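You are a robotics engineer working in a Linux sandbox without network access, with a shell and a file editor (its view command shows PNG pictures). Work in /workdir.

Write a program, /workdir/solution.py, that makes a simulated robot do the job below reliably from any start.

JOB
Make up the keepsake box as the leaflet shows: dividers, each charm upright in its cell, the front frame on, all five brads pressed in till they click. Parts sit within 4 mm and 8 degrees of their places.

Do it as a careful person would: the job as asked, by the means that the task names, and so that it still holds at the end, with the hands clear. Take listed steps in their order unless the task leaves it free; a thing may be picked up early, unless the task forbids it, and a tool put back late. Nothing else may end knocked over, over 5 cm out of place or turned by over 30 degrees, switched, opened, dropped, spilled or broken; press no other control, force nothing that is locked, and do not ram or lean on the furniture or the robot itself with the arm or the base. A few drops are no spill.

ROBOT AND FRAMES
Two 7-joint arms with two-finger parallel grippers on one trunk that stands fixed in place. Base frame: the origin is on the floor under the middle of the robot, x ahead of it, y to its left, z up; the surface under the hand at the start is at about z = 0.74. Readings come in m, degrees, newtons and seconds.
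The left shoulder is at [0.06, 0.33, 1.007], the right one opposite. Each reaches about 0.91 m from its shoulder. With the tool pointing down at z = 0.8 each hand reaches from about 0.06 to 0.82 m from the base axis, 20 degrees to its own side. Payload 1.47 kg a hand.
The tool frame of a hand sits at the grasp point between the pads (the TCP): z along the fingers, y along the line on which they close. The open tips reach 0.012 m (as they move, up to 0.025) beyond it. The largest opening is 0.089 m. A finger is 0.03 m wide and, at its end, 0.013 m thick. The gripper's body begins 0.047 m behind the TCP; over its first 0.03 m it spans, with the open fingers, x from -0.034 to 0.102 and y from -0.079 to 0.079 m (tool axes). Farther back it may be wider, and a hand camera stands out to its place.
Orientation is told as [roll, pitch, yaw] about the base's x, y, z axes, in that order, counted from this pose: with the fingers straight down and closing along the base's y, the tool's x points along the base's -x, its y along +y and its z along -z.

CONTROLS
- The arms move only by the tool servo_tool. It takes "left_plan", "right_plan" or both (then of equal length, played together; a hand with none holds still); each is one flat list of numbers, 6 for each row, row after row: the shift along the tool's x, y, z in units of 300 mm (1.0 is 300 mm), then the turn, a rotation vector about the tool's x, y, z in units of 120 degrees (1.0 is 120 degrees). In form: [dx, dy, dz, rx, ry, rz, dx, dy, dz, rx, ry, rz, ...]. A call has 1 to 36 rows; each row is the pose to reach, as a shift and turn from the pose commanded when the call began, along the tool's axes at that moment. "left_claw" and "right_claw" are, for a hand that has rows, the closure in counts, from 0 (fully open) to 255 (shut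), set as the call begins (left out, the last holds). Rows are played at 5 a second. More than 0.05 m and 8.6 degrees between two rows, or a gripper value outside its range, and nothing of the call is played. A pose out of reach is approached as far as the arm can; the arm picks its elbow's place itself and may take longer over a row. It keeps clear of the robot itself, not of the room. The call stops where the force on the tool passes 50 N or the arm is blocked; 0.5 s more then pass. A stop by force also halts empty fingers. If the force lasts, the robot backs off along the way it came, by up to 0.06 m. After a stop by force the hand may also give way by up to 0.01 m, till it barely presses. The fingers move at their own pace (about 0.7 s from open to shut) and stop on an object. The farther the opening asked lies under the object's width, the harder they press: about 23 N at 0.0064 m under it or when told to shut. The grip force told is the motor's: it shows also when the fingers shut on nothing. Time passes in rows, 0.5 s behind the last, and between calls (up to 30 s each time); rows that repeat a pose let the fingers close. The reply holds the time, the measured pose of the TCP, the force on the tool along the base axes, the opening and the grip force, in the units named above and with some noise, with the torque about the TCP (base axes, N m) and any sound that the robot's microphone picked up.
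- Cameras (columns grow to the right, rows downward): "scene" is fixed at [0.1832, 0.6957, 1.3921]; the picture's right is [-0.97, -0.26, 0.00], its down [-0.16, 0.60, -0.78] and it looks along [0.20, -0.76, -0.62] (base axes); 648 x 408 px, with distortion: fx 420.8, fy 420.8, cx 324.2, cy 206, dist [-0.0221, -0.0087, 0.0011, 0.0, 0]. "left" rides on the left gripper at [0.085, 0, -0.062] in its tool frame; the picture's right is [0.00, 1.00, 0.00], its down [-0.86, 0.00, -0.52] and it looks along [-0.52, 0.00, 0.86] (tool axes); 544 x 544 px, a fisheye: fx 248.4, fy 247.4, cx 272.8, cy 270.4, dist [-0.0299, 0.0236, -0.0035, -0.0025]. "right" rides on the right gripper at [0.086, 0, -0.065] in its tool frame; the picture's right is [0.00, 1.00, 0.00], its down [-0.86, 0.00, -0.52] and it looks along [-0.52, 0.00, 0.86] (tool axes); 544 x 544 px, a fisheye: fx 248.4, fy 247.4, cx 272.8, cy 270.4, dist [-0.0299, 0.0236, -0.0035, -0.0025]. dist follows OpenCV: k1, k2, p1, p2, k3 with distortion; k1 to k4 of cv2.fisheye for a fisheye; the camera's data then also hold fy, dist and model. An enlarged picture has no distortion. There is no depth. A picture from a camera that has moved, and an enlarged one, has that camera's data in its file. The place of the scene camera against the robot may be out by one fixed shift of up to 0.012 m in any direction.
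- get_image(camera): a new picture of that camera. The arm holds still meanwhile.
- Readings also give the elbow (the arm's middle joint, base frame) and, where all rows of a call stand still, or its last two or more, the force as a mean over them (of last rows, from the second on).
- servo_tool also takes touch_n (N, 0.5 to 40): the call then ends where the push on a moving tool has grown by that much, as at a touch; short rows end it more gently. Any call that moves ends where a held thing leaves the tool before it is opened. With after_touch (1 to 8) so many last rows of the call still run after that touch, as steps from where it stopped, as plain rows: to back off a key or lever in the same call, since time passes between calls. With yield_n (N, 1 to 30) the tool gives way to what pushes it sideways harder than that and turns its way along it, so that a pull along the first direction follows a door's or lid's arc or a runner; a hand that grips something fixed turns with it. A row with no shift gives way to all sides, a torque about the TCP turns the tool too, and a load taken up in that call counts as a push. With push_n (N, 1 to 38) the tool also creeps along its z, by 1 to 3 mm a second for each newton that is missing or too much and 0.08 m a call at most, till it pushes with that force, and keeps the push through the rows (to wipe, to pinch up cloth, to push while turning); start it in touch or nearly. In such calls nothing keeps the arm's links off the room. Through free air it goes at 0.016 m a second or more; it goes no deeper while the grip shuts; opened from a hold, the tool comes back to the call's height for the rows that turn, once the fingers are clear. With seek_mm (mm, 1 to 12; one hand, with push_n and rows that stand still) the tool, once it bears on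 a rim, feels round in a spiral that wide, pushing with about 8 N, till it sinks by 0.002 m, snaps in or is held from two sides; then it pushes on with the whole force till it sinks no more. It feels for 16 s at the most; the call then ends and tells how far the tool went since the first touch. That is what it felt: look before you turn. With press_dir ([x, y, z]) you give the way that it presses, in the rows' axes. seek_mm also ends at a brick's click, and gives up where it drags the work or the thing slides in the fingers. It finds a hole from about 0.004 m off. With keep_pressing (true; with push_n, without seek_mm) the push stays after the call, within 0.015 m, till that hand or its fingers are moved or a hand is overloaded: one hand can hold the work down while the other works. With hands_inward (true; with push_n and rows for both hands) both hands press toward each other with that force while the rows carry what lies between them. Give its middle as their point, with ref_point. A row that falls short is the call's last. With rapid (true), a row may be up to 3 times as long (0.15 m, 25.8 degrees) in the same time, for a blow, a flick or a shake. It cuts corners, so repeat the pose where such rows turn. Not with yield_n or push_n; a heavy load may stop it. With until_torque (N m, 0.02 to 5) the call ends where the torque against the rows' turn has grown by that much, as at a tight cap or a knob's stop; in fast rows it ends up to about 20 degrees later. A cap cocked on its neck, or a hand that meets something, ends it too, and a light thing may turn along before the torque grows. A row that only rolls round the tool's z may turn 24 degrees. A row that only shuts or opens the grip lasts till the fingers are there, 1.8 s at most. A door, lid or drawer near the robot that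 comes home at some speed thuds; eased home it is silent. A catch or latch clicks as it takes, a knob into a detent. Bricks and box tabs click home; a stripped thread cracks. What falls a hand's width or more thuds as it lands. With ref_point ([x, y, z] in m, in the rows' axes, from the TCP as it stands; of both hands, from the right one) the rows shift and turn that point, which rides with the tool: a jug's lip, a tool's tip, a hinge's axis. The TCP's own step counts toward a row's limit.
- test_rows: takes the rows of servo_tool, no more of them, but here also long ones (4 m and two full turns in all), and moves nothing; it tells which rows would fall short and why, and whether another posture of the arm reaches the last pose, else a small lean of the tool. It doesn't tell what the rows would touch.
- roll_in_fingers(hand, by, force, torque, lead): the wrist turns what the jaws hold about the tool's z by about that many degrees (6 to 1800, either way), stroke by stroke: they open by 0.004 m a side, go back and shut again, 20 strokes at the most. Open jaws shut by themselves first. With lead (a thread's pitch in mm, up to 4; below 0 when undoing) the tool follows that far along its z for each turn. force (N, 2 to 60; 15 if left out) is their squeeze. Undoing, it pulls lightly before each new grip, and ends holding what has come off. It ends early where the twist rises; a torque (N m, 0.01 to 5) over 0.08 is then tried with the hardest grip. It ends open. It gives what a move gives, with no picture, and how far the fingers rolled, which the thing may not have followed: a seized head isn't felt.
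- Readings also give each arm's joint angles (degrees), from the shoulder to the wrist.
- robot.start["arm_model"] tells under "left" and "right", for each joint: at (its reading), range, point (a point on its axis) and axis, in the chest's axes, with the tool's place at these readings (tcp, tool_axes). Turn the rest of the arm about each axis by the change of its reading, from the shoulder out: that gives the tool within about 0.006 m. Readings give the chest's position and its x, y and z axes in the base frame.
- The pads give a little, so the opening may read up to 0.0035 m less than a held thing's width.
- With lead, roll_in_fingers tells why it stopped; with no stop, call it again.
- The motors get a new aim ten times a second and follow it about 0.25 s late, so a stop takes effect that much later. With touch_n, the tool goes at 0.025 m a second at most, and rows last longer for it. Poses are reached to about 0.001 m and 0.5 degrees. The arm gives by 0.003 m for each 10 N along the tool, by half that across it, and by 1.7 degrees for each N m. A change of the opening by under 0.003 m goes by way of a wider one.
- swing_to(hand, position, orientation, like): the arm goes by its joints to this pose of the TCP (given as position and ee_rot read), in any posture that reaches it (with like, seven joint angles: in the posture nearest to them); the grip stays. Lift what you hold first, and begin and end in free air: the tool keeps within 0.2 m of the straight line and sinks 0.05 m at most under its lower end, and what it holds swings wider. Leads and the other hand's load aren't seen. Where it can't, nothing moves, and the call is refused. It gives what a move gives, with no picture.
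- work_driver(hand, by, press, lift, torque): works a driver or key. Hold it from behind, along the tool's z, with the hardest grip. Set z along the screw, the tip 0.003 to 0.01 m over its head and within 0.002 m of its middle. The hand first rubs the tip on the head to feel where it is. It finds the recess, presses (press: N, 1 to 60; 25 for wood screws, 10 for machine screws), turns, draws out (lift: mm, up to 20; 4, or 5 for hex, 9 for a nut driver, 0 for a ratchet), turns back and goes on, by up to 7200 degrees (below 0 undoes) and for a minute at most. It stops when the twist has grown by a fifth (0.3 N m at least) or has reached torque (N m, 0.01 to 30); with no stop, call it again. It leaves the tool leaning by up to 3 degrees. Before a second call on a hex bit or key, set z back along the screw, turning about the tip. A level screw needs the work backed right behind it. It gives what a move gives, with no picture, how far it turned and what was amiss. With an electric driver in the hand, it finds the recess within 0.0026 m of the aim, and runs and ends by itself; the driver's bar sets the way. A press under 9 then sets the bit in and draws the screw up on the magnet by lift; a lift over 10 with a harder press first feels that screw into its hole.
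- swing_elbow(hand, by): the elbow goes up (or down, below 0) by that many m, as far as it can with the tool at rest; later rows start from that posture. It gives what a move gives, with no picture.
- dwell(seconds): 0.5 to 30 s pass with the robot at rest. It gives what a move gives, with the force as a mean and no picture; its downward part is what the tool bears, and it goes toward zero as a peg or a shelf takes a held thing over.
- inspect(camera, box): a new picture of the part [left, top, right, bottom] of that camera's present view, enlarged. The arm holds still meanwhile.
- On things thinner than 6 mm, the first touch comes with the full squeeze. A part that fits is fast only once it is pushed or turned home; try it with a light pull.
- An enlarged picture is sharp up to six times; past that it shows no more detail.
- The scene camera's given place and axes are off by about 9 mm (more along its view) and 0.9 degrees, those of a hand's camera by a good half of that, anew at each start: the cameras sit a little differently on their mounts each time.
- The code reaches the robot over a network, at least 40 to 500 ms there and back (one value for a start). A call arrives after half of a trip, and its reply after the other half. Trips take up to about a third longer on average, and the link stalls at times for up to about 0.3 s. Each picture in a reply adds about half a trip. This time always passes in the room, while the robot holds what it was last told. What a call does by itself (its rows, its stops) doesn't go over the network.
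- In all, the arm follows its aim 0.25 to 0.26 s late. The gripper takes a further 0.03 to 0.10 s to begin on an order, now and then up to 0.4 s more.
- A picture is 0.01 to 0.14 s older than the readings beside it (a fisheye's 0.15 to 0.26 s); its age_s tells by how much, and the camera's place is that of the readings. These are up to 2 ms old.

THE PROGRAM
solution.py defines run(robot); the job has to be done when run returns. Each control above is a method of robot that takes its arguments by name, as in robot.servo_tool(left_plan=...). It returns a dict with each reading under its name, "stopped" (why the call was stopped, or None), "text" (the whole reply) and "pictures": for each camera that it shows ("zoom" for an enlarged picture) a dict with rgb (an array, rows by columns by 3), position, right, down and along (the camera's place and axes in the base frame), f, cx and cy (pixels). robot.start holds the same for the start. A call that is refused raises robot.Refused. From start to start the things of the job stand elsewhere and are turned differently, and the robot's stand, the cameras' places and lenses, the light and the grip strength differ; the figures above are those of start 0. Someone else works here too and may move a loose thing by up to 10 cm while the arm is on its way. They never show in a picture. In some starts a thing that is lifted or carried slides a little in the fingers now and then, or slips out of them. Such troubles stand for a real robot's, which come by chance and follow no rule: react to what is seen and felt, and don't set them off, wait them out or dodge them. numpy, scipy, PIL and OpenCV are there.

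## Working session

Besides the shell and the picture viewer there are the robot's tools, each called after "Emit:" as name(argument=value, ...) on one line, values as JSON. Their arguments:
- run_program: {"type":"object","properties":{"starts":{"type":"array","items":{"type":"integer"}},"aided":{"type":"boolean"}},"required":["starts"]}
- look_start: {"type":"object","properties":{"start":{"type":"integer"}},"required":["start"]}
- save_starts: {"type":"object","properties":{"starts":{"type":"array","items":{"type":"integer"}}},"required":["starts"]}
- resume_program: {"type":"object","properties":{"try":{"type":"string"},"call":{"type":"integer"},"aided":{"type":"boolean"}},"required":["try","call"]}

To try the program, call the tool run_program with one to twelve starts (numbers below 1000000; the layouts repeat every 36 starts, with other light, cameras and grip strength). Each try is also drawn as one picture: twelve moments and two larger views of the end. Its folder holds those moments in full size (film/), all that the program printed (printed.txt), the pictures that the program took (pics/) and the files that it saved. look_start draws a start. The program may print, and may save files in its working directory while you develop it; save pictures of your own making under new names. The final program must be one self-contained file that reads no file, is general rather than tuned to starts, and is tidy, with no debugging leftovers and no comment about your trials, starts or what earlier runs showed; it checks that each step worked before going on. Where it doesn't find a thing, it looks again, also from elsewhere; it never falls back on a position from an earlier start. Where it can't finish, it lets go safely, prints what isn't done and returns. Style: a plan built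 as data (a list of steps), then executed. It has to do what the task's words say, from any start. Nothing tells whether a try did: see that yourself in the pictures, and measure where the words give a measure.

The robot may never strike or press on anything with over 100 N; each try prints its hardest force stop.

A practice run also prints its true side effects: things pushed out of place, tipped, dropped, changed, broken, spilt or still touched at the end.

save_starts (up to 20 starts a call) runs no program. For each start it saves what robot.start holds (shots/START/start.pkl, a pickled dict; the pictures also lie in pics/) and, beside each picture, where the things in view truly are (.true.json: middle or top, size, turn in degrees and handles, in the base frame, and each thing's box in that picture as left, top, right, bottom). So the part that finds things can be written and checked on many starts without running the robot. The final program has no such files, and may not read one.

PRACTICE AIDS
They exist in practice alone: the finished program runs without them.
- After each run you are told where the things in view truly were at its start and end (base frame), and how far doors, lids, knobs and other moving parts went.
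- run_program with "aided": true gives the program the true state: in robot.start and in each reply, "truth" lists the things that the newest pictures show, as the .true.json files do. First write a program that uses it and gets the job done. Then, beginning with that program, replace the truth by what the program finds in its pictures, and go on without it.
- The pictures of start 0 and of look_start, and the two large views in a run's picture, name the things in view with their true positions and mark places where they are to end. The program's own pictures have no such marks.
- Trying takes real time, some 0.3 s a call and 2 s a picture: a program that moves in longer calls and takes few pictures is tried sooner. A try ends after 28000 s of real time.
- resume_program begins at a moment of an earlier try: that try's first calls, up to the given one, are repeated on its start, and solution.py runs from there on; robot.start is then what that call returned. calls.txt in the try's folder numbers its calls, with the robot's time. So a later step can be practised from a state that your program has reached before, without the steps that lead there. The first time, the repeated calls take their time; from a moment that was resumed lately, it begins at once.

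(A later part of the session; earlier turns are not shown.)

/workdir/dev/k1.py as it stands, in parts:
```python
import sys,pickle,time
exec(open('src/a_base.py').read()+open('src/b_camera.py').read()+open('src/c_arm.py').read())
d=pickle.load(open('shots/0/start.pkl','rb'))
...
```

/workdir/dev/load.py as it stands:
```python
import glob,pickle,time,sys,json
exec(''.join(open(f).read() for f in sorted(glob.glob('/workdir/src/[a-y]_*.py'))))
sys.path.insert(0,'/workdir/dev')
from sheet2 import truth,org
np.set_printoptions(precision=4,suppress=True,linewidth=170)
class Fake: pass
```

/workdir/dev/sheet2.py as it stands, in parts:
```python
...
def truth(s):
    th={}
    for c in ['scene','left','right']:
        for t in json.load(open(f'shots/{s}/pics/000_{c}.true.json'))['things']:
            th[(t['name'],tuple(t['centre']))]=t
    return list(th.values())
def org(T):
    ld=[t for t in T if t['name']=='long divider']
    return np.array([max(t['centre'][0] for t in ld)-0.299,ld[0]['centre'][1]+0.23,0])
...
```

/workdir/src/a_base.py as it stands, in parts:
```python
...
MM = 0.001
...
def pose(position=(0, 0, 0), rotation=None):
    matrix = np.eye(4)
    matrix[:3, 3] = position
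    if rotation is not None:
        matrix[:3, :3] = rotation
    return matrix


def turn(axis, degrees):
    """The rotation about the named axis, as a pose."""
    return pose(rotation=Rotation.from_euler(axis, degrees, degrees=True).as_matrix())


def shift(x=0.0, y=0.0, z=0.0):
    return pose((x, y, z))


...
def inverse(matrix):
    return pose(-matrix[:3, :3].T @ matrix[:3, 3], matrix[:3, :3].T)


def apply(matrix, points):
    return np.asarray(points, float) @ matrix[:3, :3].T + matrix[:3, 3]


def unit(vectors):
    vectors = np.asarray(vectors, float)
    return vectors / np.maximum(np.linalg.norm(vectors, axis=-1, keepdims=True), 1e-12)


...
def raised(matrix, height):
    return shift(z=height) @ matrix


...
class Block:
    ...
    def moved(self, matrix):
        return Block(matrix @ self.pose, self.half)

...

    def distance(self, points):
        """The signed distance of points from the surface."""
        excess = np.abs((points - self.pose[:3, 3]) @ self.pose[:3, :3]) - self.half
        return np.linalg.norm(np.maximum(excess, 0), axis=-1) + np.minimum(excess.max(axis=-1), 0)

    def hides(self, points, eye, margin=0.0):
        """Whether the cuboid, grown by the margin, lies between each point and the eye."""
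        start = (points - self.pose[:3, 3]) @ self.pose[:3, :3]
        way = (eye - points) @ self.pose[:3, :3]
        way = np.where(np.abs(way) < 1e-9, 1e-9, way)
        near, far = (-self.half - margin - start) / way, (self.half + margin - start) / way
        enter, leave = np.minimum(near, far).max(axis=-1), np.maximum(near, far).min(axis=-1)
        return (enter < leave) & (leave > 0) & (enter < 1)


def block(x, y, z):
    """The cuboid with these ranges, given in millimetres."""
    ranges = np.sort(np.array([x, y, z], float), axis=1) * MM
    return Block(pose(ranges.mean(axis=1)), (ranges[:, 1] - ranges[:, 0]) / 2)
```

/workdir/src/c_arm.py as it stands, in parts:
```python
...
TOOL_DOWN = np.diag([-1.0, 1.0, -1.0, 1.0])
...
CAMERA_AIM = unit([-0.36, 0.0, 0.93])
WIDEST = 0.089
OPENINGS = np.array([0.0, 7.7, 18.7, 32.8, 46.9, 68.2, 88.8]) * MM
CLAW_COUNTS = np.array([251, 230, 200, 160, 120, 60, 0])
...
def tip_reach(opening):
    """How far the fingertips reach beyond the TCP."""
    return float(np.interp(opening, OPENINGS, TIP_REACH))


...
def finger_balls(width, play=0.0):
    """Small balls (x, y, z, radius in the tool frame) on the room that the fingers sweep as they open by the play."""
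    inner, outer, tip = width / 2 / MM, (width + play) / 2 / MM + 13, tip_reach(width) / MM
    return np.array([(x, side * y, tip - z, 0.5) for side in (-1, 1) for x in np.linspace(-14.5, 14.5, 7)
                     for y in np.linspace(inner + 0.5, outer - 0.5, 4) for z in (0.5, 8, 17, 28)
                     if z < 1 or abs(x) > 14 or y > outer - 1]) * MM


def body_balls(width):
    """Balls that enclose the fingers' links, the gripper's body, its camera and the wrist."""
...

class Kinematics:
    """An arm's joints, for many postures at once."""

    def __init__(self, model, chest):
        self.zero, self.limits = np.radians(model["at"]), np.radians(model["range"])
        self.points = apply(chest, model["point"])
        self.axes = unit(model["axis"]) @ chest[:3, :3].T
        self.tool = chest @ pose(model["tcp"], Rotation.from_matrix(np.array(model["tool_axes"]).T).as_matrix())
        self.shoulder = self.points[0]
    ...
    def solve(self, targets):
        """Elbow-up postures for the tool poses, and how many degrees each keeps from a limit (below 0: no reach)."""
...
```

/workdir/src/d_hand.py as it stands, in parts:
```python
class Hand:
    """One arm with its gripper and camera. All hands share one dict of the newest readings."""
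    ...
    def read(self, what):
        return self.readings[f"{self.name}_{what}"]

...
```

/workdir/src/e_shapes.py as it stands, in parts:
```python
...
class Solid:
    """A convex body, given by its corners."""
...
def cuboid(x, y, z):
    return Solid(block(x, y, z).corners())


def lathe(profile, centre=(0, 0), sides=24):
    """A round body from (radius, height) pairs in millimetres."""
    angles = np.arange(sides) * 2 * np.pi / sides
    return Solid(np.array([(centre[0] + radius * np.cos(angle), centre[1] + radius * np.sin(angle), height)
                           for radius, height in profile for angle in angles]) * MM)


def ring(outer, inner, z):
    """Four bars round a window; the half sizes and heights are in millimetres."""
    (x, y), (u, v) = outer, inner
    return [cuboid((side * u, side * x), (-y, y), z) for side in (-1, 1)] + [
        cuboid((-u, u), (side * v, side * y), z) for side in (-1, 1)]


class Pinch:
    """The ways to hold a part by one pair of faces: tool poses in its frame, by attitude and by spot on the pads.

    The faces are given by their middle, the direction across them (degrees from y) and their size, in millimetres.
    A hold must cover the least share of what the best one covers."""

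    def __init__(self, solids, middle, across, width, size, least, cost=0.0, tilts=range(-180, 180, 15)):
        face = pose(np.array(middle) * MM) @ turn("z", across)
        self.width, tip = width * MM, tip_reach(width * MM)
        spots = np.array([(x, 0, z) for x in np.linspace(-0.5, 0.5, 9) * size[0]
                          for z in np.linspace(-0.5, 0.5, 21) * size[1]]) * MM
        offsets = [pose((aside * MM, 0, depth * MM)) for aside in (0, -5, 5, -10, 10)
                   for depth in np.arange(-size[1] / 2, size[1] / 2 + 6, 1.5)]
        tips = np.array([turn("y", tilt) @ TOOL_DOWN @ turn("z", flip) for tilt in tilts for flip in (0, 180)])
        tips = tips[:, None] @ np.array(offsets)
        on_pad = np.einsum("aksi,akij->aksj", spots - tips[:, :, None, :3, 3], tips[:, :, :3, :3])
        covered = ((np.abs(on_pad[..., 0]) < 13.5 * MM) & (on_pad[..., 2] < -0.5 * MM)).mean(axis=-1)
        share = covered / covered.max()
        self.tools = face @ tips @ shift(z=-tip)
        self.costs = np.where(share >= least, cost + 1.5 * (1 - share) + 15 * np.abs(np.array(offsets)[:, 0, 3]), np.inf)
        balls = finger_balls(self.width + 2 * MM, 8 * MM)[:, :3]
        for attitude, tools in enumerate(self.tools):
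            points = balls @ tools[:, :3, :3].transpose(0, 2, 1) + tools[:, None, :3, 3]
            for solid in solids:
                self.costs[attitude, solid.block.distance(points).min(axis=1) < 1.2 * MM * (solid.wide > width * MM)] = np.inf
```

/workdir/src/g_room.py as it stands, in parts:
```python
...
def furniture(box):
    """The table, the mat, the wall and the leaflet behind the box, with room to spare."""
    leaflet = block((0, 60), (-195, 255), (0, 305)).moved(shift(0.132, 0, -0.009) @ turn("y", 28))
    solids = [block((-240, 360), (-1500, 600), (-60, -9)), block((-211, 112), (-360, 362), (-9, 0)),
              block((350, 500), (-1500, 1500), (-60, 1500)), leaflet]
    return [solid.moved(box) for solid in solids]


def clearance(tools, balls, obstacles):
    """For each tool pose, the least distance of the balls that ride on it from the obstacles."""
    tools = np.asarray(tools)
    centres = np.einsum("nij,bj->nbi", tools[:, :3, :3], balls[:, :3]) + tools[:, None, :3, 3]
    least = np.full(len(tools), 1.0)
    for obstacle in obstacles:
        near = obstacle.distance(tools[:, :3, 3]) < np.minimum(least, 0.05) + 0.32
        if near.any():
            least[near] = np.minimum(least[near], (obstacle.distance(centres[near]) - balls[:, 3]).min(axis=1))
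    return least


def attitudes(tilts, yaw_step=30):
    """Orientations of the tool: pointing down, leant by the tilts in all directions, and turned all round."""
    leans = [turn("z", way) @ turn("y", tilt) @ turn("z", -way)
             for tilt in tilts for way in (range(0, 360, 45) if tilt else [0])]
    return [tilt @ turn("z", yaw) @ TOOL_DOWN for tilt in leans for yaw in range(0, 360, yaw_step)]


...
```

```bash
cd /workdir; python3 - <<'E'
s=open('src/e_shapes.py').read()
a=s.index('class Pinch')
s=s[:a]+'''class Pinch:
    """The ways to hold a part by one pair of faces: tool poses in its frame, by attitude and by spot on the pads.

    The faces are given by their middle, the way across them (degrees from y), their distance and their size, in
    millimetres. A hold has to cover the least share of what the best one covers."""

    def __init__(self, middle, across, width, size, tilts, least, cost=0.0, clear_of=()):
        self.width = width * MM
        spots = np.array([(x, 0, z) for x in np.linspace(-0.5, 0.5, 9) * size[0]
                          for z in np.linspace(-0.5, 0.5, 21) * size[1]]) * MM
        offsets = np.array([shift(aside * MM, 0, depth * MM) for aside in (0, -5, 5, -10, 10)
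                            for depth in np.arange(1.5 - size[1] / 2, size[1] / 2 + 5, 1.5)])
        tips = np.array([turn("y", tilt) @ TOOL_DOWN @ turn("z", flip) for tilt in tilts for flip in (0, 180)])
        tips = tips[:, None] @ offsets
        on_pad = (spots - tips[:, :, None, :3, 3]) @ tips[:, :, :3, :3]
        share = ((np.abs(on_pad[..., 0]) < 13.5 * MM) & (on_pad[..., 2] < -0.5 * MM)).mean(axis=-1)
        share /= share.max()
        self.tools = pose(np.array(middle) * MM) @ turn("z", across) @ tips @ shift(z=-tip_reach(self.width))
        room = clearance(self.tools.reshape(-1, 4, 4), finger_balls(self.width, PICK_PLAY),
                         [solid.block for solid in clear_of]).reshape(share.shape)
        self.costs = np.where((share >= least) & (room > 1 * MM),
                              cost + 1.5 * (1 - share) + 15 * np.abs(offsets[:, 0, 3]), np.inf)


@dataclass
class Shape:
    """What a kind of part looks like and how it is handled."""
    solids: list
    pinches: list = ()
    turns: int = 1                  # it looks the same after so many even turns about its z
    rests: list = (np.eye(4),)      # the attitudes in which it lies still
    drop: float = 0.0               # how far above its place it may be let go
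    holes: np.ndarray = field(default_factory=lambda: np.zeros((0, 3)))
    hole_radius: float = 0.0

    def __post_init__(self):
        self.corners = np.concatenate([solid.corners for solid in self.solids])
        self.middle = (self.corners.min(axis=0) + self.corners.max(axis=0)) / 2
        self.radius = np.linalg.norm(self.corners - self.middle, axis=1).max()
        self.spins = np.array([turn("z", 360 * index / self.turns) for index in range(self.turns)])
        edges = []
        for solid in self.solids:
            samples = solid.edges(max(1.2 * MM, self.radius / 35))
            point, _, first, second = samples.transpose(1, 0, 2)
            probes = point + 0.1 * MM * np.array([first - second, second - first, first + second])
            buried = [(other.depth(probes) > 0).any(axis=0) for other in self.solids if other is not solid]
            edges.append(samples[~np.any(buried, axis=0)] if buried else samples)
        self.edges = np.concatenate(edges)
        spread = self.edges[::max(1, len(self.edges) // 120), 0]
        self.balls = np.column_stack([spread, np.zeros(len(spread))])

    def blocks(self, place):
        return [solid.block.moved(place) for solid in self.solids]

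    def resting(self, attitude, point):
        """The pose in which the part has this attitude and lies on a level support, its middle over the point."""
        corners = apply(attitude, self.corners)
        return pose(point - [*apply(attitude, self.middle)[:2], corners[:, 2].min()]) @ attitude


# ------------------------------------------------------------------------------------------------------------ the kit

BOX_TOP, BOX_FLOOR, FRAME_SEAT, FRAME_TOP = 21 * MM, 5 * MM, 17 * MM, 33 * MM
BOX_HALF = np.array([88.8, 100.8]) * MM
CELL_PITCH = np.array([48.9, 56.9]) * MM
HOLES = np.array([(81.8, 0), (81.8, 93.8), (81.8, -93.8), (-81.8, 93.8), (-81.8, -93.8)]) * MM
BOX_HOLES = np.column_stack([HOLES, np.full(5, BOX_TOP)])


def box_shape():
    solids = ring(BOX_HALF / MM, (74.8, 86.8), (0, 21)) + ring((74.8, 86.8), (70.8, 82.8), (0, 19))
    return Shape(solids + [cuboid((-70.8, 70.8), (-82.8, 82.8), (0, 5))], holes=BOX_HOLES, hole_radius=2.3 * MM)


def divider_shape(length, notch, whole, notched, across):
    """A strip on edge: whole over one range of heights, notched over the other. It lies along x, turned by across."""
    stretches = [(-length / 2, -notch - 3), (3 - notch, notch - 3), (notch + 3, length / 2)]
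    bars = [cuboid((-length / 2, length / 2), (-2.5, 2.5), whole)] + [cuboid(x, (-2.5, 2.5), notched) for x in stretches]
    pinch = Pinch((0, 0, 7), across, 5, (30, 14), range(-30, 31, 10), least=0.5)
    flat = turn("z", across) @ turn("x", 90)
    return Shape([Solid(apply(turn("z", across), bar.corners)) for bar in bars], [pinch], turns=2,
                 rests=[np.eye(4), flat @ turn("z", -across)], drop=2 * MM)


def charm_shape():
    plate, stem = cuboid((-21, 21), (-25, 25), (0, 3)), cuboid((-14, 14), (-14, 14), (3, 24))
    tilts = (0, -10, 10, -20, 20, -30, 30, -40, 40, -50, 50, -65, 65, -80, 80)
    pinches = [Pinch((0, 0, 13.5), across, 28, (28, 21), tilts, least=0.22, clear_of=[plate]) for across in (0, 90)]
    pinches += [Pinch((0, 0, 1.5), across, width, (30, 3), (120, 135, 150, 180, 210, 225, 240), least=0.4, cost=2)
                for across, width in ((0, 50), (90, 42))]
    sides = [turn(axis, sign * angle) for axis, angle in (("y", 108), ("x", 118)) for sign in (-1, 1)]
    return Shape([plate, stem], pinches, rests=[np.eye(4), *sides, turn("x", 180)], drop=6 * MM)


def frame_shape():
    solids = ring((93.5, 105.5), (69, 81), (4, 16)) + ring((93.5, 105.5), (89.5, 101.5), (0, 4))
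    middles = [((side * 81.25, along, 10), 90) for side in (-1, 1) for along in (-28.4, 28.4)]
    middles += [((along, side * 93.25, 10), 0) for side in (-1, 1) for along in (-24.4, 24.4)]
    pinches = [Pinch(middle, across, 24.5, (30, 12), range(-30, 31, 15), least=0.5) for middle, across in middles]
    return Shape(solids, pinches, drop=6 * MM, holes=np.column_stack([HOLES, np.full(5, 16 * MM)]), hole_radius=3 * MM)


def brad_shape(head, pinches, turns):
    pin = lathe([(2, 0), (2, -19), (1.2, -20)], sides=12)
    pinches = [*pinches, Pinch((0, 0, -12), 0, 4, (1, 14), range(120, 241, 15), least=0.6, cost=1.5, clear_of=head)]
    return Shape([*head, pin], pinches, turns, rests=[np.eye(4), turn("y", 75), turn("y", 180)], drop=6 * MM)


def brass_shape():
    head = lathe([(9, 0), (9, 5), (8.2, 7.1), (6, 8.8), (3, 9.7), (0, 10)])
    return brad_shape([head], [Pinch((0, 0, 3), 0, 18, (3, 6), range(-105, 106, 15), least=0.7)], turns=24)


def flower_shape():
    petals = [lathe([(4.5, 0), (4.5, 8.5), (3.5, 10)], apply(turn("z", angle), (8, 0, 0))[:2], sides=12)
              for angle in range(0, 360, 60)]
    tilts = range(-105, 106, 15)
    return brad_shape(petals, [Pinch((0, 0, 4.5), 0, 22.9, (9, 9), tilts, least=0.5),
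                               Pinch((0, 0, 4.5), 90, 25, (3, 9), tilts, least=0.6, cost=0.8)], turns=6)


BOX, CHARM, FRAME, BRASS, FLOWER = box_shape(), charm_shape(), frame_shape(), brass_shape(), flower_shape()
LONG = divider_shape(173, 28.4, whole=(0, 7), notched=(7, 14), across=90)
SHORT = divider_shape(149, 24.4, whole=(7, 14), notched=(0, 7), across=0)
STRIP = Shape([cuboid((-12, 12), (-105.5, 105.5), (0, 22))], turns=2)


'''
open('src/e_shapes.py','w').write(s)

s=open('src/c_arm.py').read()
s=s.replace("WIDEST = 0.089\n","WIDEST, PICK_PLAY, PUT_PLAY = 89 * MM, 12 * MM, 5 * MM\n")
s=s.replace("class Kinematics:",'''def clearance(tools, balls, obstacles, enough=0.03):
    """For each tool pose, how far the balls that ride on it keep from the obstacles, as far as that is under enough."""
    tools = np.asarray(tools)
    middle = (balls[:, :3].min(axis=0) + balls[:, :3].max(axis=0)) / 2
    reach = (np.linalg.norm(balls[:, :3] - middle, axis=1) + balls[:, 3]).max()
    middles = tools[:, :3, :3] @ middle + tools[:, :3, 3]
    least = np.full(len(tools), enough)
    for obstacle in obstacles:
        near = (obstacle.distance(middles) < reach + least) & (least > -5 * MM)
        if near.any():
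            centres = balls[:, :3] @ tools[near, :3, :3].transpose(0, 2, 1) + tools[near, None, :3, 3]
            least[near] = np.minimum(least[near], (obstacle.distance(centres) - balls[:, 3]).min(axis=1))
    return least


class Kinematics:''')
open('src/c_arm.py','w').write(s)

s=open('src/g_room.py').read()
a=s.index('def clearance'); b=s.index('def attitudes')
s=s[:a]+s[b:]
open('src/g_room.py','w').write(s)
E
cat > src/h_planner.py <<'E'
# ----------------------------------------------------------------------------------------------------- choosing holds

HOVER = 0.055


@dataclass
class Move:
    """One carry: the hand, the width it grips, its pose at the pick, the part's pose in it, and where that goes."""
    hand: Hand
    width: float
    pick: np.ndarray
    held: np.ndarray
    goal: np.ndarray
    final: bool


def slant(tools):
    """The angle in degrees between the fingers and straight down."""
    return np.degrees(np.arccos(np.clip(-tools[..., 2, 2], -1, 1)))


def hold_costs(hands, shape, pinch, place, obstacles, play, drop):
    """What each hold costs with the part at that place: an array over hands, the part's spins, attitudes and spots."""
    tools = place @ shape.spins[:, None, None] @ pinch.tools
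    samples = tools[:, :, tools.shape[2] // 10]
    slants = slant(samples)
    posture = np.full((len(hands), *slants.shape), np.inf)
    level = slants < 66
    for index, hand in enumerate(hands if level.any() else ()):
        margin = hand.arm.solve([*samples[level], *(shift(z=HOVER) @ samples[level])])[1].reshape(2, -1).min(axis=0)
        posture[index, level] = np.where(margin > 3, (slants[level] / 35) ** 2 + np.maximum(0, 1 - margin / 25), np.inf)
    wanted = np.isfinite(posture).any(axis=0)[..., None] & np.isfinite(pinch.costs)
    fit = np.full(wanted.shape, np.inf)
    for lift in np.arange(0, drop + 1e-6, 2 * MM):
        lifted = shift(z=lift) @ tools[wanted]
        fingers = clearance(lifted, finger_balls(pinch.width, play), obstacles, 2.5 * MM)
        body = clearance(lifted, body_balls(pinch.width + play), obstacles, 15 * MM)
        cost = 120 * lift + 0.3 * (1 - fingers / (2.5 * MM)) + 0.8 * (1 - body / (15 * MM))
        fit[wanted] = np.where((fingers > 0.5 * MM) & (body > 1 * MM), cost, np.inf)
        wanted &= ~np.isfinite(fit)
    return posture[..., None] + fit


def choose_move(hands, shape, start, goal, obstacles, stages, habits):
    """The first carry on the cheapest way from start to goal, by way of the stages if need be; or None.

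    The habits are an extra cost for each hand."""
    def survey(place, play, drop):
        return [hold_costs(hands, shape, pinch, place, obstacles, play, drop) for pinch in shape.pinches]

    def best_of(costs):
        return np.concatenate([cost.min(axis=1).reshape(len(hands), -1) for cost in costs], axis=1)

    own = np.concatenate([pinch.costs.ravel() for pinch in shape.pinches]) + 1.5
    picks = survey(start, PICK_PLAY, 0)
    places, puts = [goal], [survey(goal, PUT_PLAY, shape.drop)]
    first = own + best_of(picks) + np.array(habits)[:, None]
    to_go = np.zeros(1)
    if np.isfinite(first).any() and (first + best_of(puts[0])).min() > 6.5:
        places += stages()
        puts += [survey(place, PUT_PLAY, 2 * MM) for place in places[1:]]
        bests = np.array([best_of(put) for put in puts])
        links = np.array([(own + best + bests).min(axis=(1, 2)) for best in bests])
        to_go = np.array([0.0, *links[1:, 0]])
        for _ in range(2):
            to_go = np.minimum(to_go, (links + to_go).min(axis=1))
    totals = np.array([first + best_of(put) + rest for put, rest in zip(puts, to_go)])
    if not np.isfinite(totals).any():
        return None
    target, hand, hold = np.unravel_index(totals.argmin(), totals.shape)
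    holds = [(index, *cell) for index, pinch in enumerate(shape.pinches) for cell in np.ndindex(pinch.costs.shape)]
    index, attitude, spot = holds[hold]
    pinch = shape.pinches[index]
    here, there = (shape.spins[costs[index][hand, :, attitude, spot].argmin()] for costs in (picks, puts[target]))
    tool = pinch.tools[attitude, spot]
    return Move(hands[hand], pinch.width, start @ here @ tool, inverse(tool), places[target] @ there, target == 0)


E
cat > dev/t_plan.py <<'E'
import time;t=time.time()
exec(open('/workdir/dev/load.py').read())
print('load',time.time()-t,[ (len(s.edges),[np.isfinite(p.costs).sum() for p in s.pinches]) for s in (LONG,CHARM,FRAME,BRASS,FLOWER)])
CH=['blue snowflake','yellow balloon','green bird','pink cat','red heart','cream birdcage','teal key','purple flower','orange camera']
def tpose(t,shape):
    R=turn('z',t['yaw']+90+(90 if shape is SHORT else 0))
    return pose(t['centre'])@R@pose(-shape.middle-(np.array([0,0,1*MM]) if shape is CHARM else 0))
if __name__=='__main__':
  for s in map(int,sys.argv[1:]):
    d=pickle.load(open(f'shots/{s}/start.pkl','rb')); T=truth(s); o=org(T); r=Fake(); r.start=d
    hands=[Hand(r,h,dict(d)) for h in ('left','right')]
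    box=shift(0.4385+o[0],0.005+o[1],0.749)
    loose=[]; steps=[]
    for nm,sh,goals in [('long divider',LONG,[shift(x*CELL_PITCH[0]/2,0,BOX_FLOOR) for x in (1,-1)]),('short divider',SHORT,[shift(0,y*CELL_PITCH[1]/2,BOX_FLOOR) for y in (1,-1)])]+[(c+' mount',CHARM,[shift((1-i//3)*CELL_PITCH[0],(1-i%3)*CELL_PITCH[1],BOX_FLOOR)]) for i,c in enumerate(CH)]+[('front frame',FRAME,[shift(z=FRAME_SEAT)])]:
        ts=[t for t in T if t['name']==nm]
        for t,g in zip(ts,goals):
            p=tpose(t,sh)
            if t['tilt'] not in (0,180): p=raised(p,0.003)
            steps.append([nm,sh,p,box@g])
    strip=box@shift(-0.1575,0.241,0)
    for y,hole,sh in ((0,0,FLOWER),(-0.094,2,BRASS),(-0.047,4,BRASS),(0.047,1,BRASS),(0.094,3,BRASS)):
        steps.append(['brad',sh,strip@shift(0,y,0.022),box@shift(*HOLES[hole],FRAME_TOP)])
    out=[];t0=time.time()
    for i,(nm,sh,p,g) in enumerate(steps):
        obs=furniture(box)+BOX.blocks(box)+STRIP.blocks(strip)+[b for j,(n2,s2,p2,g2) in enumerate(steps) if j!=i for b in s2.blocks(g2 if j<i else p2)]
        m=choose_move(hands,sh,p,g,obs,lambda:[],(0,0))
        if m is None: out.append(nm[:4]+':NONE'); continue
        put=m.goal@inverse(m.held); tip=apply(inverse(m.held),[0,0,tip_reach(m.width)])/MM
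        lift=next(l for l in range(0,9) if clearance([raised(put,l*MM)],finger_balls(m.width,PUT_PLAY),obs)[0]>0)
        out.append(f"{nm[:4]}:{m.hand.name[0]}{slant(m.pick):.0f}/z{tip[2]:.0f}+{lift}")
    print(s,'dx%.2f dy%.2f'%tuple(o[:2]),*out,'%.0fs'%(time.time()-t0))
E
python3 dev/t_plan.py 0 14 5 31
```

```text
load 3.654797315597534 [(358, [np.int64(454)]), (492, [np.int64(712), np.int64(700), np.int64(296), np.int64(296)]), (916, [np.int64(306), np.int64(306), np.int64(306), np.int64(306), np.int64(306), np.int64(306), np.int64(306), np.int64(306)]), (840, [np.int64(700), np.int64(320)]), (1200, [np.int64(892), np.int64(900), np.int64(294)])]
0 dx0.00 dy0.00 long:l0/z2+0 long:l0/z2+0 shor:l0/z2+0 shor:l0/z2+0 blue:r0/z18+0 yell:l0/z16+0 gree:r0/z18+0 pink:l10/z18+0 red :r0/z16+0 crea:r0/z16+0 teal:r0/z18+0 purp:l0/z16+0 oran:l0/z18+0 fron:l15/z7+2 brad:r0/z3+0 brad:NONE brad:NONE brad:NONE brad:NONE 77s
14 dx0.20 dy0.05 long:l0/z2+0 long:l0/z2+0 shor:l0/z2+0 shor:l0/z2+0 blue:r20/z18+2 yell:r10/z18+0 gree:r10/z18+0 pink:NONE red :r0/z16+0 crea:r50/z20+6 teal:r0/z18+0 purp:r0/z16+0 oran:r0/z18+0 fron:l15/z7+2 brad:l15/z6+0 brad:NONE brad:NONE brad:NONE brad:NONE 52s
5 dx0.15 dy-0.05 long:r0/z2+0 long:r0/z2+0 shor:l0/z2+0 shor:l0/z2+0 blue:r0/z18+0 yell:r0/z16+0 gree:r0/z18+0 pink:r0/z16+0 red :r10/z18+0 crea:r0/z16+0 teal:r0/z18+0 purp:r0/z16+0 oran:r0/z18+0 fron:l15/z7+2 brad:r0/z3+0 brad:NONE brad:NONE brad:NONE brad:NONE 53s
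31 dx0.10 dy-0.05 long:r0/z2+0 long:l0/z2+0 shor:l0/z2+0 shor:l0/z2+0 blue:r0/z18+0 yell:l0/z16+0 gree:l0/z18+0 pink:r0/z16+0 red :r0/z16+0 crea:r0/z16+0 teal:r0/z18+0 purp:r0/z16+0 oran:r0/z18+0 fron:l15/z7+2 brad:l0/z3+0 brad:NONE brad:NONE brad:NONE brad:NONE 73s
```

```bash
cd /workdir; python3 - <<'E'
s=open('src/a_base.py').read()
a=s.index('    def distance(self, points)'); b=s.index('    def hides')
s=s[:a]+'''    def distance(self, points):
        """The signed distance of points from the surface."""
        return self.distance_within(np.moveaxis((points - self.pose[:3, 3]) @ self.pose[:3, :3], -1, 0))

    def distance_within(self, coordinates):
        """The same for points given as the arrays of their x, y and z in the cuboid's own frame."""
        x, y, z = (np.abs(values) - float(half) for values, half in zip(coordinates, self.half))
        outside = np.sqrt(np.maximum(x, 0) ** 2 + np.maximum(y, 0) ** 2 + np.maximum(z, 0) ** 2)
        return outside + np.minimum(np.maximum(np.maximum(x, y), z), 0)

'''+s[b:]
open('src/a_base.py','w').write(s)

s=open('src/c_arm.py').read()
a=s.index('def clearance'); 
s=s[:a]+'''def clearance(tools, balls, obstacles, enough=0.03):
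    """For each tool pose, how far the balls that ride on it keep from the obstacles, as far as that is under enough."""
    tools = np.asarray(tools).reshape(-1, 4, 4)
    middle = (balls[:, :3].min(axis=0) + balls[:, :3].max(axis=0)) / 2
    reach = (np.linalg.norm(balls[:, :3] - middle, axis=1) + balls[:, 3]).max()
    middles = tools[:, :3, :3] @ middle + tools[:, :3, 3]
    centres = np.vstack([balls[:, :3].T, np.ones(len(balls))]).astype(np.float32)
    least = np.full(len(tools), enough)
    for obstacle in obstacles:
        near = (obstacle.distance(middles) < reach + least) & (least > -5 * MM)
        if near.any():
            local = (inverse(obstacle.pose) @ tools[near])[:, :3].transpose(1, 0, 2).astype(np.float32) @ centres
            least[near] = np.minimum(least[near], (obstacle.distance_within(local) - balls[:, 3]).min(axis=1))
    return least


class Kinematics:
    """An arm's joints, for many postures at once."""

    def __init__(self, model, chest):
        self.zero, self.limits = np.radians(model["at"]), np.radians(model["range"])
        self.points = apply(chest, model["point"])
        self.axes = unit(model["axis"]) @ chest[:3, :3].T
        self.tool = chest @ pose(model["tcp"], Rotation.from_matrix(np.array(model["tool_axes"]).T).as_matrix())
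        self.shoulder = self.points[0]
        self.screws = np.zeros((7, 4, 4))
        self.screws[:, :3, :3] = np.cross(np.eye(3), self.axes[:, None])
        self.screws[:, :3, 3] = np.cross(self.points, self.axes)

    def forward(self, joints):
        """The tool's poses, and each joint's point and axis."""
        angles = (joints - self.zero)[..., None, None]
        chain = np.eye(4) + np.sin(angles) * self.screws + (1 - np.cos(angles)) * (self.screws @ self.screws)
        for joint in range(1, 7):
            chain[:, joint] = chain[:, joint - 1] @ chain[:, joint]
        points, axes = ((chain[..., :3, :3] @ vectors[..., None])[..., 0] for vectors in (self.points, self.axes))
        return chain[:, -1] @ self.tool, points + chain[..., :3, 3], axes

    def solve(self, targets):
        """Elbow-up postures for the tool poses, and how many degrees each keeps from a limit (below 0: no reach)."""
        targets = np.asarray(targets)
        wrist = targets[:, :3, 3] - 0.25 * targets[:, :3, 2] - self.shoulder
        joints = np.tile(np.radians([0.0, 10, 0, 115, 0, 55, 0]), (len(targets), 1))
        joints[:, 0] = np.arctan2(wrist[:, 1], wrist[:, 0]) * self.axes[0, 2]
        tool, _, axes = self.forward(joints)
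        joints[:, 6] = np.arctan2((np.cross(tool[:, :3, 0], targets[:, :3, 0]) * axes[:, 6]).sum(axis=1),
                                  (tool[:, :3, 0] * targets[:, :3, 0]).sum(axis=1))
        ease = np.array([1, 1, 0.05, 1, 0.5, 1, 1])
        short = np.ones(len(targets), bool)
        for _ in range(16):
            tool, points, axes = self.forward(joints[short])
            twist = np.cross(tool[:, :3, :3], targets[short, :3, :3], axis=1).sum(axis=2) / 2
            error = np.concatenate([targets[short, :3, 3] - tool[:, :3, 3], 0.3 * twist], axis=1)
            slopes = np.concatenate([np.cross(axes, tool[:, None, :3, 3] - points), 0.3 * axes], axis=2)
            weighted = slopes * ease[:, None]
            system = weighted.transpose(0, 2, 1) @ slopes + 2e-4 * np.eye(6)
            step = (weighted @ np.linalg.solve(system, error[..., None]))[..., 0]
            joints[short] += step * np.minimum(1, 0.35 / np.maximum(np.abs(step).max(axis=1, keepdims=True), 1e-9))
            short[short] = np.linalg.norm(error, axis=1) > 0.5 * MM
            if not short.any():
                break
        joints[:, 6] = (joints[:, 6] + np.pi) % (2 * np.pi) - np.pi
        room = np.degrees(np.minimum(joints - self.limits[:, 0], self.limits[:, 1] - joints))
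        room[:, 3] = np.minimum(room[:, 3], np.degrees(joints[:, 3]) - 35)
        room[:, 4] = 80 - np.degrees(np.abs(joints[:, 4]))
        return joints, np.where(short, -1.0, room.min(axis=1))


'''
open('src/c_arm.py','w').write(s)
s=open('src/e_shapes.py').read()
s=s.replace("Pinch((0, 0, 7), across, 5, (30, 14), range(-30, 31, 10), least=0.5)","Pinch((0, 0, 9), across, 5, (30, 10), range(-30, 31, 10), least=0.6)")
s=s.replace("(3, 6), range(-105, 106, 15), least=0.7)","(3, 6), range(-105, 106, 15), least=0.55)")
s=s.replace('''        room = clearance(self.tools.reshape(-1, 4, 4), finger_balls(self.width, PICK_PLAY),
                         [solid.block for solid in clear_of]).reshape(share.shape)
        self.costs = np.where((share >= least) & (room > 1 * MM),
                              cost + 1.5 * (1 - share) + 15 * np.abs(offsets[:, 0, 3]), np.inf)
''','''        room = clearance(self.tools, finger_balls(self.width, PICK_PLAY), [solid.block for solid in clear_of])
        excess = 15 * np.abs(offsets[:, 0, 3]) + 100 * np.maximum(offsets[:, 2, 3] - size[1] / 2 * MM, 0)
        self.costs = np.where((share >= least) & (room.reshape(share.shape) > 1 * MM),
                              cost + 1.5 * (1 - share) + excess, np.inf)
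''')
open('src/e_shapes.py','w').write(s)
E
cat > src/h_planner.py <<'E'
# ----------------------------------------------------------------------------------------------------- choosing holds

HOVER = 0.055


@dataclass
class Move:
    """One carry: the hand, the width it grips, its pose at the pick, the part's pose in it, and where that goes."""
    hand: Hand
    width: float
    pick: np.ndarray
    held: np.ndarray
    goal: np.ndarray
    final: bool


def slant(tools):
    """The angle in degrees between the fingers and straight down."""
    return np.degrees(np.arccos(np.clip(-tools[..., 2, 2], -1, 1)))


def hold_costs(hands, shape, pinch, place, obstacles, play, drop, budget):
    """What each hold costs with the part at that place: an array over hands, the part's spins, attitudes and spots.

    Holds that would cost more than the budget are not looked into."""
    tools = place @ shape.spins[:, None, None] @ pinch.tools
    samples = tools[:, :, tools.shape[2] // 10]
    slanted = (slant(samples) / 35) ** 2
    posture = np.full((len(hands), *slanted.shape), np.inf)
    tried = (slanted < 3.6) & (slanted + pinch.costs.min(axis=1) < budget)
    for index, hand in enumerate(hands if tried.any() else ()):
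        margin = hand.arm.solve([*samples[tried], *(shift(z=HOVER) @ samples[tried])])[1].reshape(2, -1).min(axis=0)
        posture[index, tried] = np.where(margin > 3, slanted[tried] + np.maximum(0, 1 - margin / 25), np.inf)
    wanted = posture.min(axis=0)[..., None] + pinch.costs < budget
    fit = np.full(wanted.shape, np.inf)
    for lift in np.arange(0, drop + 1e-6, 2 * MM):
        lifted = shift(z=lift) @ tools[wanted]
        fingers = clearance(lifted, finger_balls(pinch.width, play), obstacles, 2.5 * MM)
        clear = fingers > 0.5 * MM
        body = np.zeros(len(lifted))
        body[clear] = clearance(lifted[clear], body_balls(pinch.width + play), obstacles, 15 * MM)
        cost = 120 * lift + 0.3 * (1 - fingers / (2.5 * MM)) + 0.8 * (1 - body / (15 * MM))
        fit[wanted] = np.where(body > 1 * MM, cost, np.inf)
        wanted &= ~np.isfinite(fit)
    return posture[..., None] + fit


def choose_move(hands, shape, start, goal, obstacles, stages, habits):
    """The first carry on the cheapest way from start to goal, by way of the stages if need be; or None.

    The habits are an extra cost for each hand."""
    def survey(place, play, drop, budget):
        return [hold_costs(hands, shape, pinch, place, obstacles, play, drop, budget) for pinch in shape.pinches]

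    def best_of(costs):
        return np.concatenate([cost.min(axis=1).reshape(len(hands), -1) for cost in costs], axis=1)

    own = np.concatenate([pinch.costs.ravel() for pinch in shape.pinches]) + 1.5
    places, to_go = [goal], np.zeros(1)
    for budget, good in ((1.3, 3.4), (2.6, 5.5), (6, 6.5)):
        picks, puts = survey(start, PICK_PLAY, 0, budget), [survey(goal, PUT_PLAY, shape.drop, budget)]
        first = own + best_of(picks) + np.array(habits)[:, None]
        if (first + best_of(puts[0])).min() < good:
            break
    else:
        places += stages() if np.isfinite(first).any() else []
        puts += [survey(place, PUT_PLAY, 2 * MM, 4.5) for place in places[1:]]
        bests = np.array([best_of(put) for put in puts])
        links = np.array([(own + best + bests).min(axis=(1, 2)) for best in bests])
        to_go = np.array([0.0, *links[1:, 0]])
        for _ in range(2):
            to_go = np.minimum(to_go, (links + to_go).min(axis=1))
    totals = np.array([first + best_of(put) + rest for put, rest in zip(puts, to_go)])
    if not np.isfinite(totals).any():
        return None
    target, hand, hold = np.unravel_index(totals.argmin(), totals.shape)
    holds = [(index, *cell) for index, pinch in enumerate(shape.pinches) for cell in np.ndindex(pinch.costs.shape)]
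    index, attitude, spot = holds[hold]
    pinch = shape.pinches[index]
    here, there = (shape.spins[costs[index][hand, :, attitude, spot].argmin()] for costs in (picks, puts[target]))
    tool = pinch.tools[attitude, spot]
    return Move(hands[hand], pinch.width, start @ here @ tool, inverse(tool), places[target] @ there, target == 0)


E
export OMP_NUM_THREADS=1; python3 -m cProfile -s tottime dev/t_plan.py 0 14 5 31 | head -22
```

```text
load 3.934957981109619 [(358, [np.int64(298)]), (492, [np.int64(712), np.int64(700), np.int64(296), np.int64(296)]), (916, [np.int64(306), np.int64(306), np.int64(306), np.int64(306), np.int64(306), np.int64(306), np.int64(306), np.int64(306)]), (840, [np.int64(750), np.int64(322)]), (1200, [np.int64(892), np.int64(900), np.int64(298)])]
0 dx0.00 dy0.00 long:l0/z3+0 long:l0/z3+0 shor:l0/z3+0 shor:l0/z3+0 blue:r0/z18+0 yell:l0/z16+0 gree:r0/z18+0 pink:l10/z18+0 red :r0/z16+0 crea:r0/z16+0 teal:r0/z18+0 purp:l0/z16+0 oran:l0/z18+0 fron:l15/z7+2 brad:r0/z3+0 brad:r0/z2+0 brad:r0/z2+0 brad:r0/z2+0 brad:r0/z2+0 7s
14 dx0.20 dy0.05 long:l0/z3+0 long:l0/z3+0 shor:l0/z3+0 shor:l0/z3+0 blue:r20/z18+2 yell:r10/z18+0 gree:r10/z18+0 pink:NONE red :r0/z16+0 crea:r50/z20+6 teal:r0/z18+0 purp:r0/z16+0 oran:r0/z18+0 fron:l15/z7+2 brad:l15/z6+0 brad:NONE brad:l0/z2+0 brad:l0/z2+0 brad:l0/z2+0 12s
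5 dx0.15 dy-0.05 long:r0/z3+0 long:r0/z3+0 shor:l0/z3+0 shor:l0/z3+0 blue:r0/z18+0 yell:r0/z16+0 gree:r0/z18+0 pink:r0/z16+0 red :r10/z18+0 crea:r0/z16+0 teal:r0/z18+0 purp:r0/z16+0 oran:r0/z18+0 fron:l15/z7+2 brad:r0/z3+0 brad:r0/z2+0 brad:l0/z2+0 brad:l0/z2+0 brad:l0/z2+0 8s
31 dx0.10 dy-0.05 long:r0/z3+0 long:l0/z3+0 shor:l0/z3+0 shor:l0/z3+0 blue:r0/z18+0 yell:l0/z16+0 gree:l0/z18+0 pink:r0/z16+0 red :r0/z16+0 crea:r0/z16+0 teal:r10/z18+0 purp:r0/z16+0 oran:r0/z18+0 fron:l15/z7+2 brad:l0/z3+0 brad:r0/z2+0 brad:l0/z2+0 brad:r0/z2+0 brad:l0/z2+0 7s
         9863366 function calls (9847172 primitive calls) in 37.413 seconds

   Ordered by: internal time

   ncalls  tottime  percall  cumtime  percall filename:lineno(function)
   206794    8.455    0.000   13.039    0.000 <string>:101(distance_within)
     2685    5.559    0.002   26.322    0.010 <string>:253(clearance)
   827176    4.584    0.000    4.584    0.000 <string>:103(<genexpr>)
   181127    1.859    0.000   10.325    0.000 <string>:97(distance)
   449602    1.596    0.000    2.411    0.000 numeric.py:1420(normalize_axis_tuple)
   259723    1.528    0.000    1.528    0.000 {method 'reduce' of 'numpy.ufunc' objects}
       19    1.316    0.069    1.669    0.088 <string>:489(__init__)
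      632    1.163    0.002    5.318    0.008 <string>:291(solve)
     7572    1.109    0.000    1.656    0.000 <string>:282(forward)
   224801    1.097    0.000    4.000    0.000 numeric.py:1482(moveaxis)
      528    0.594    0.001   32.412    0.061 <string>:786(hold_costs)
    14528    0.544    0.000    1.424    0.000 numeric.py:1556(cross)
```

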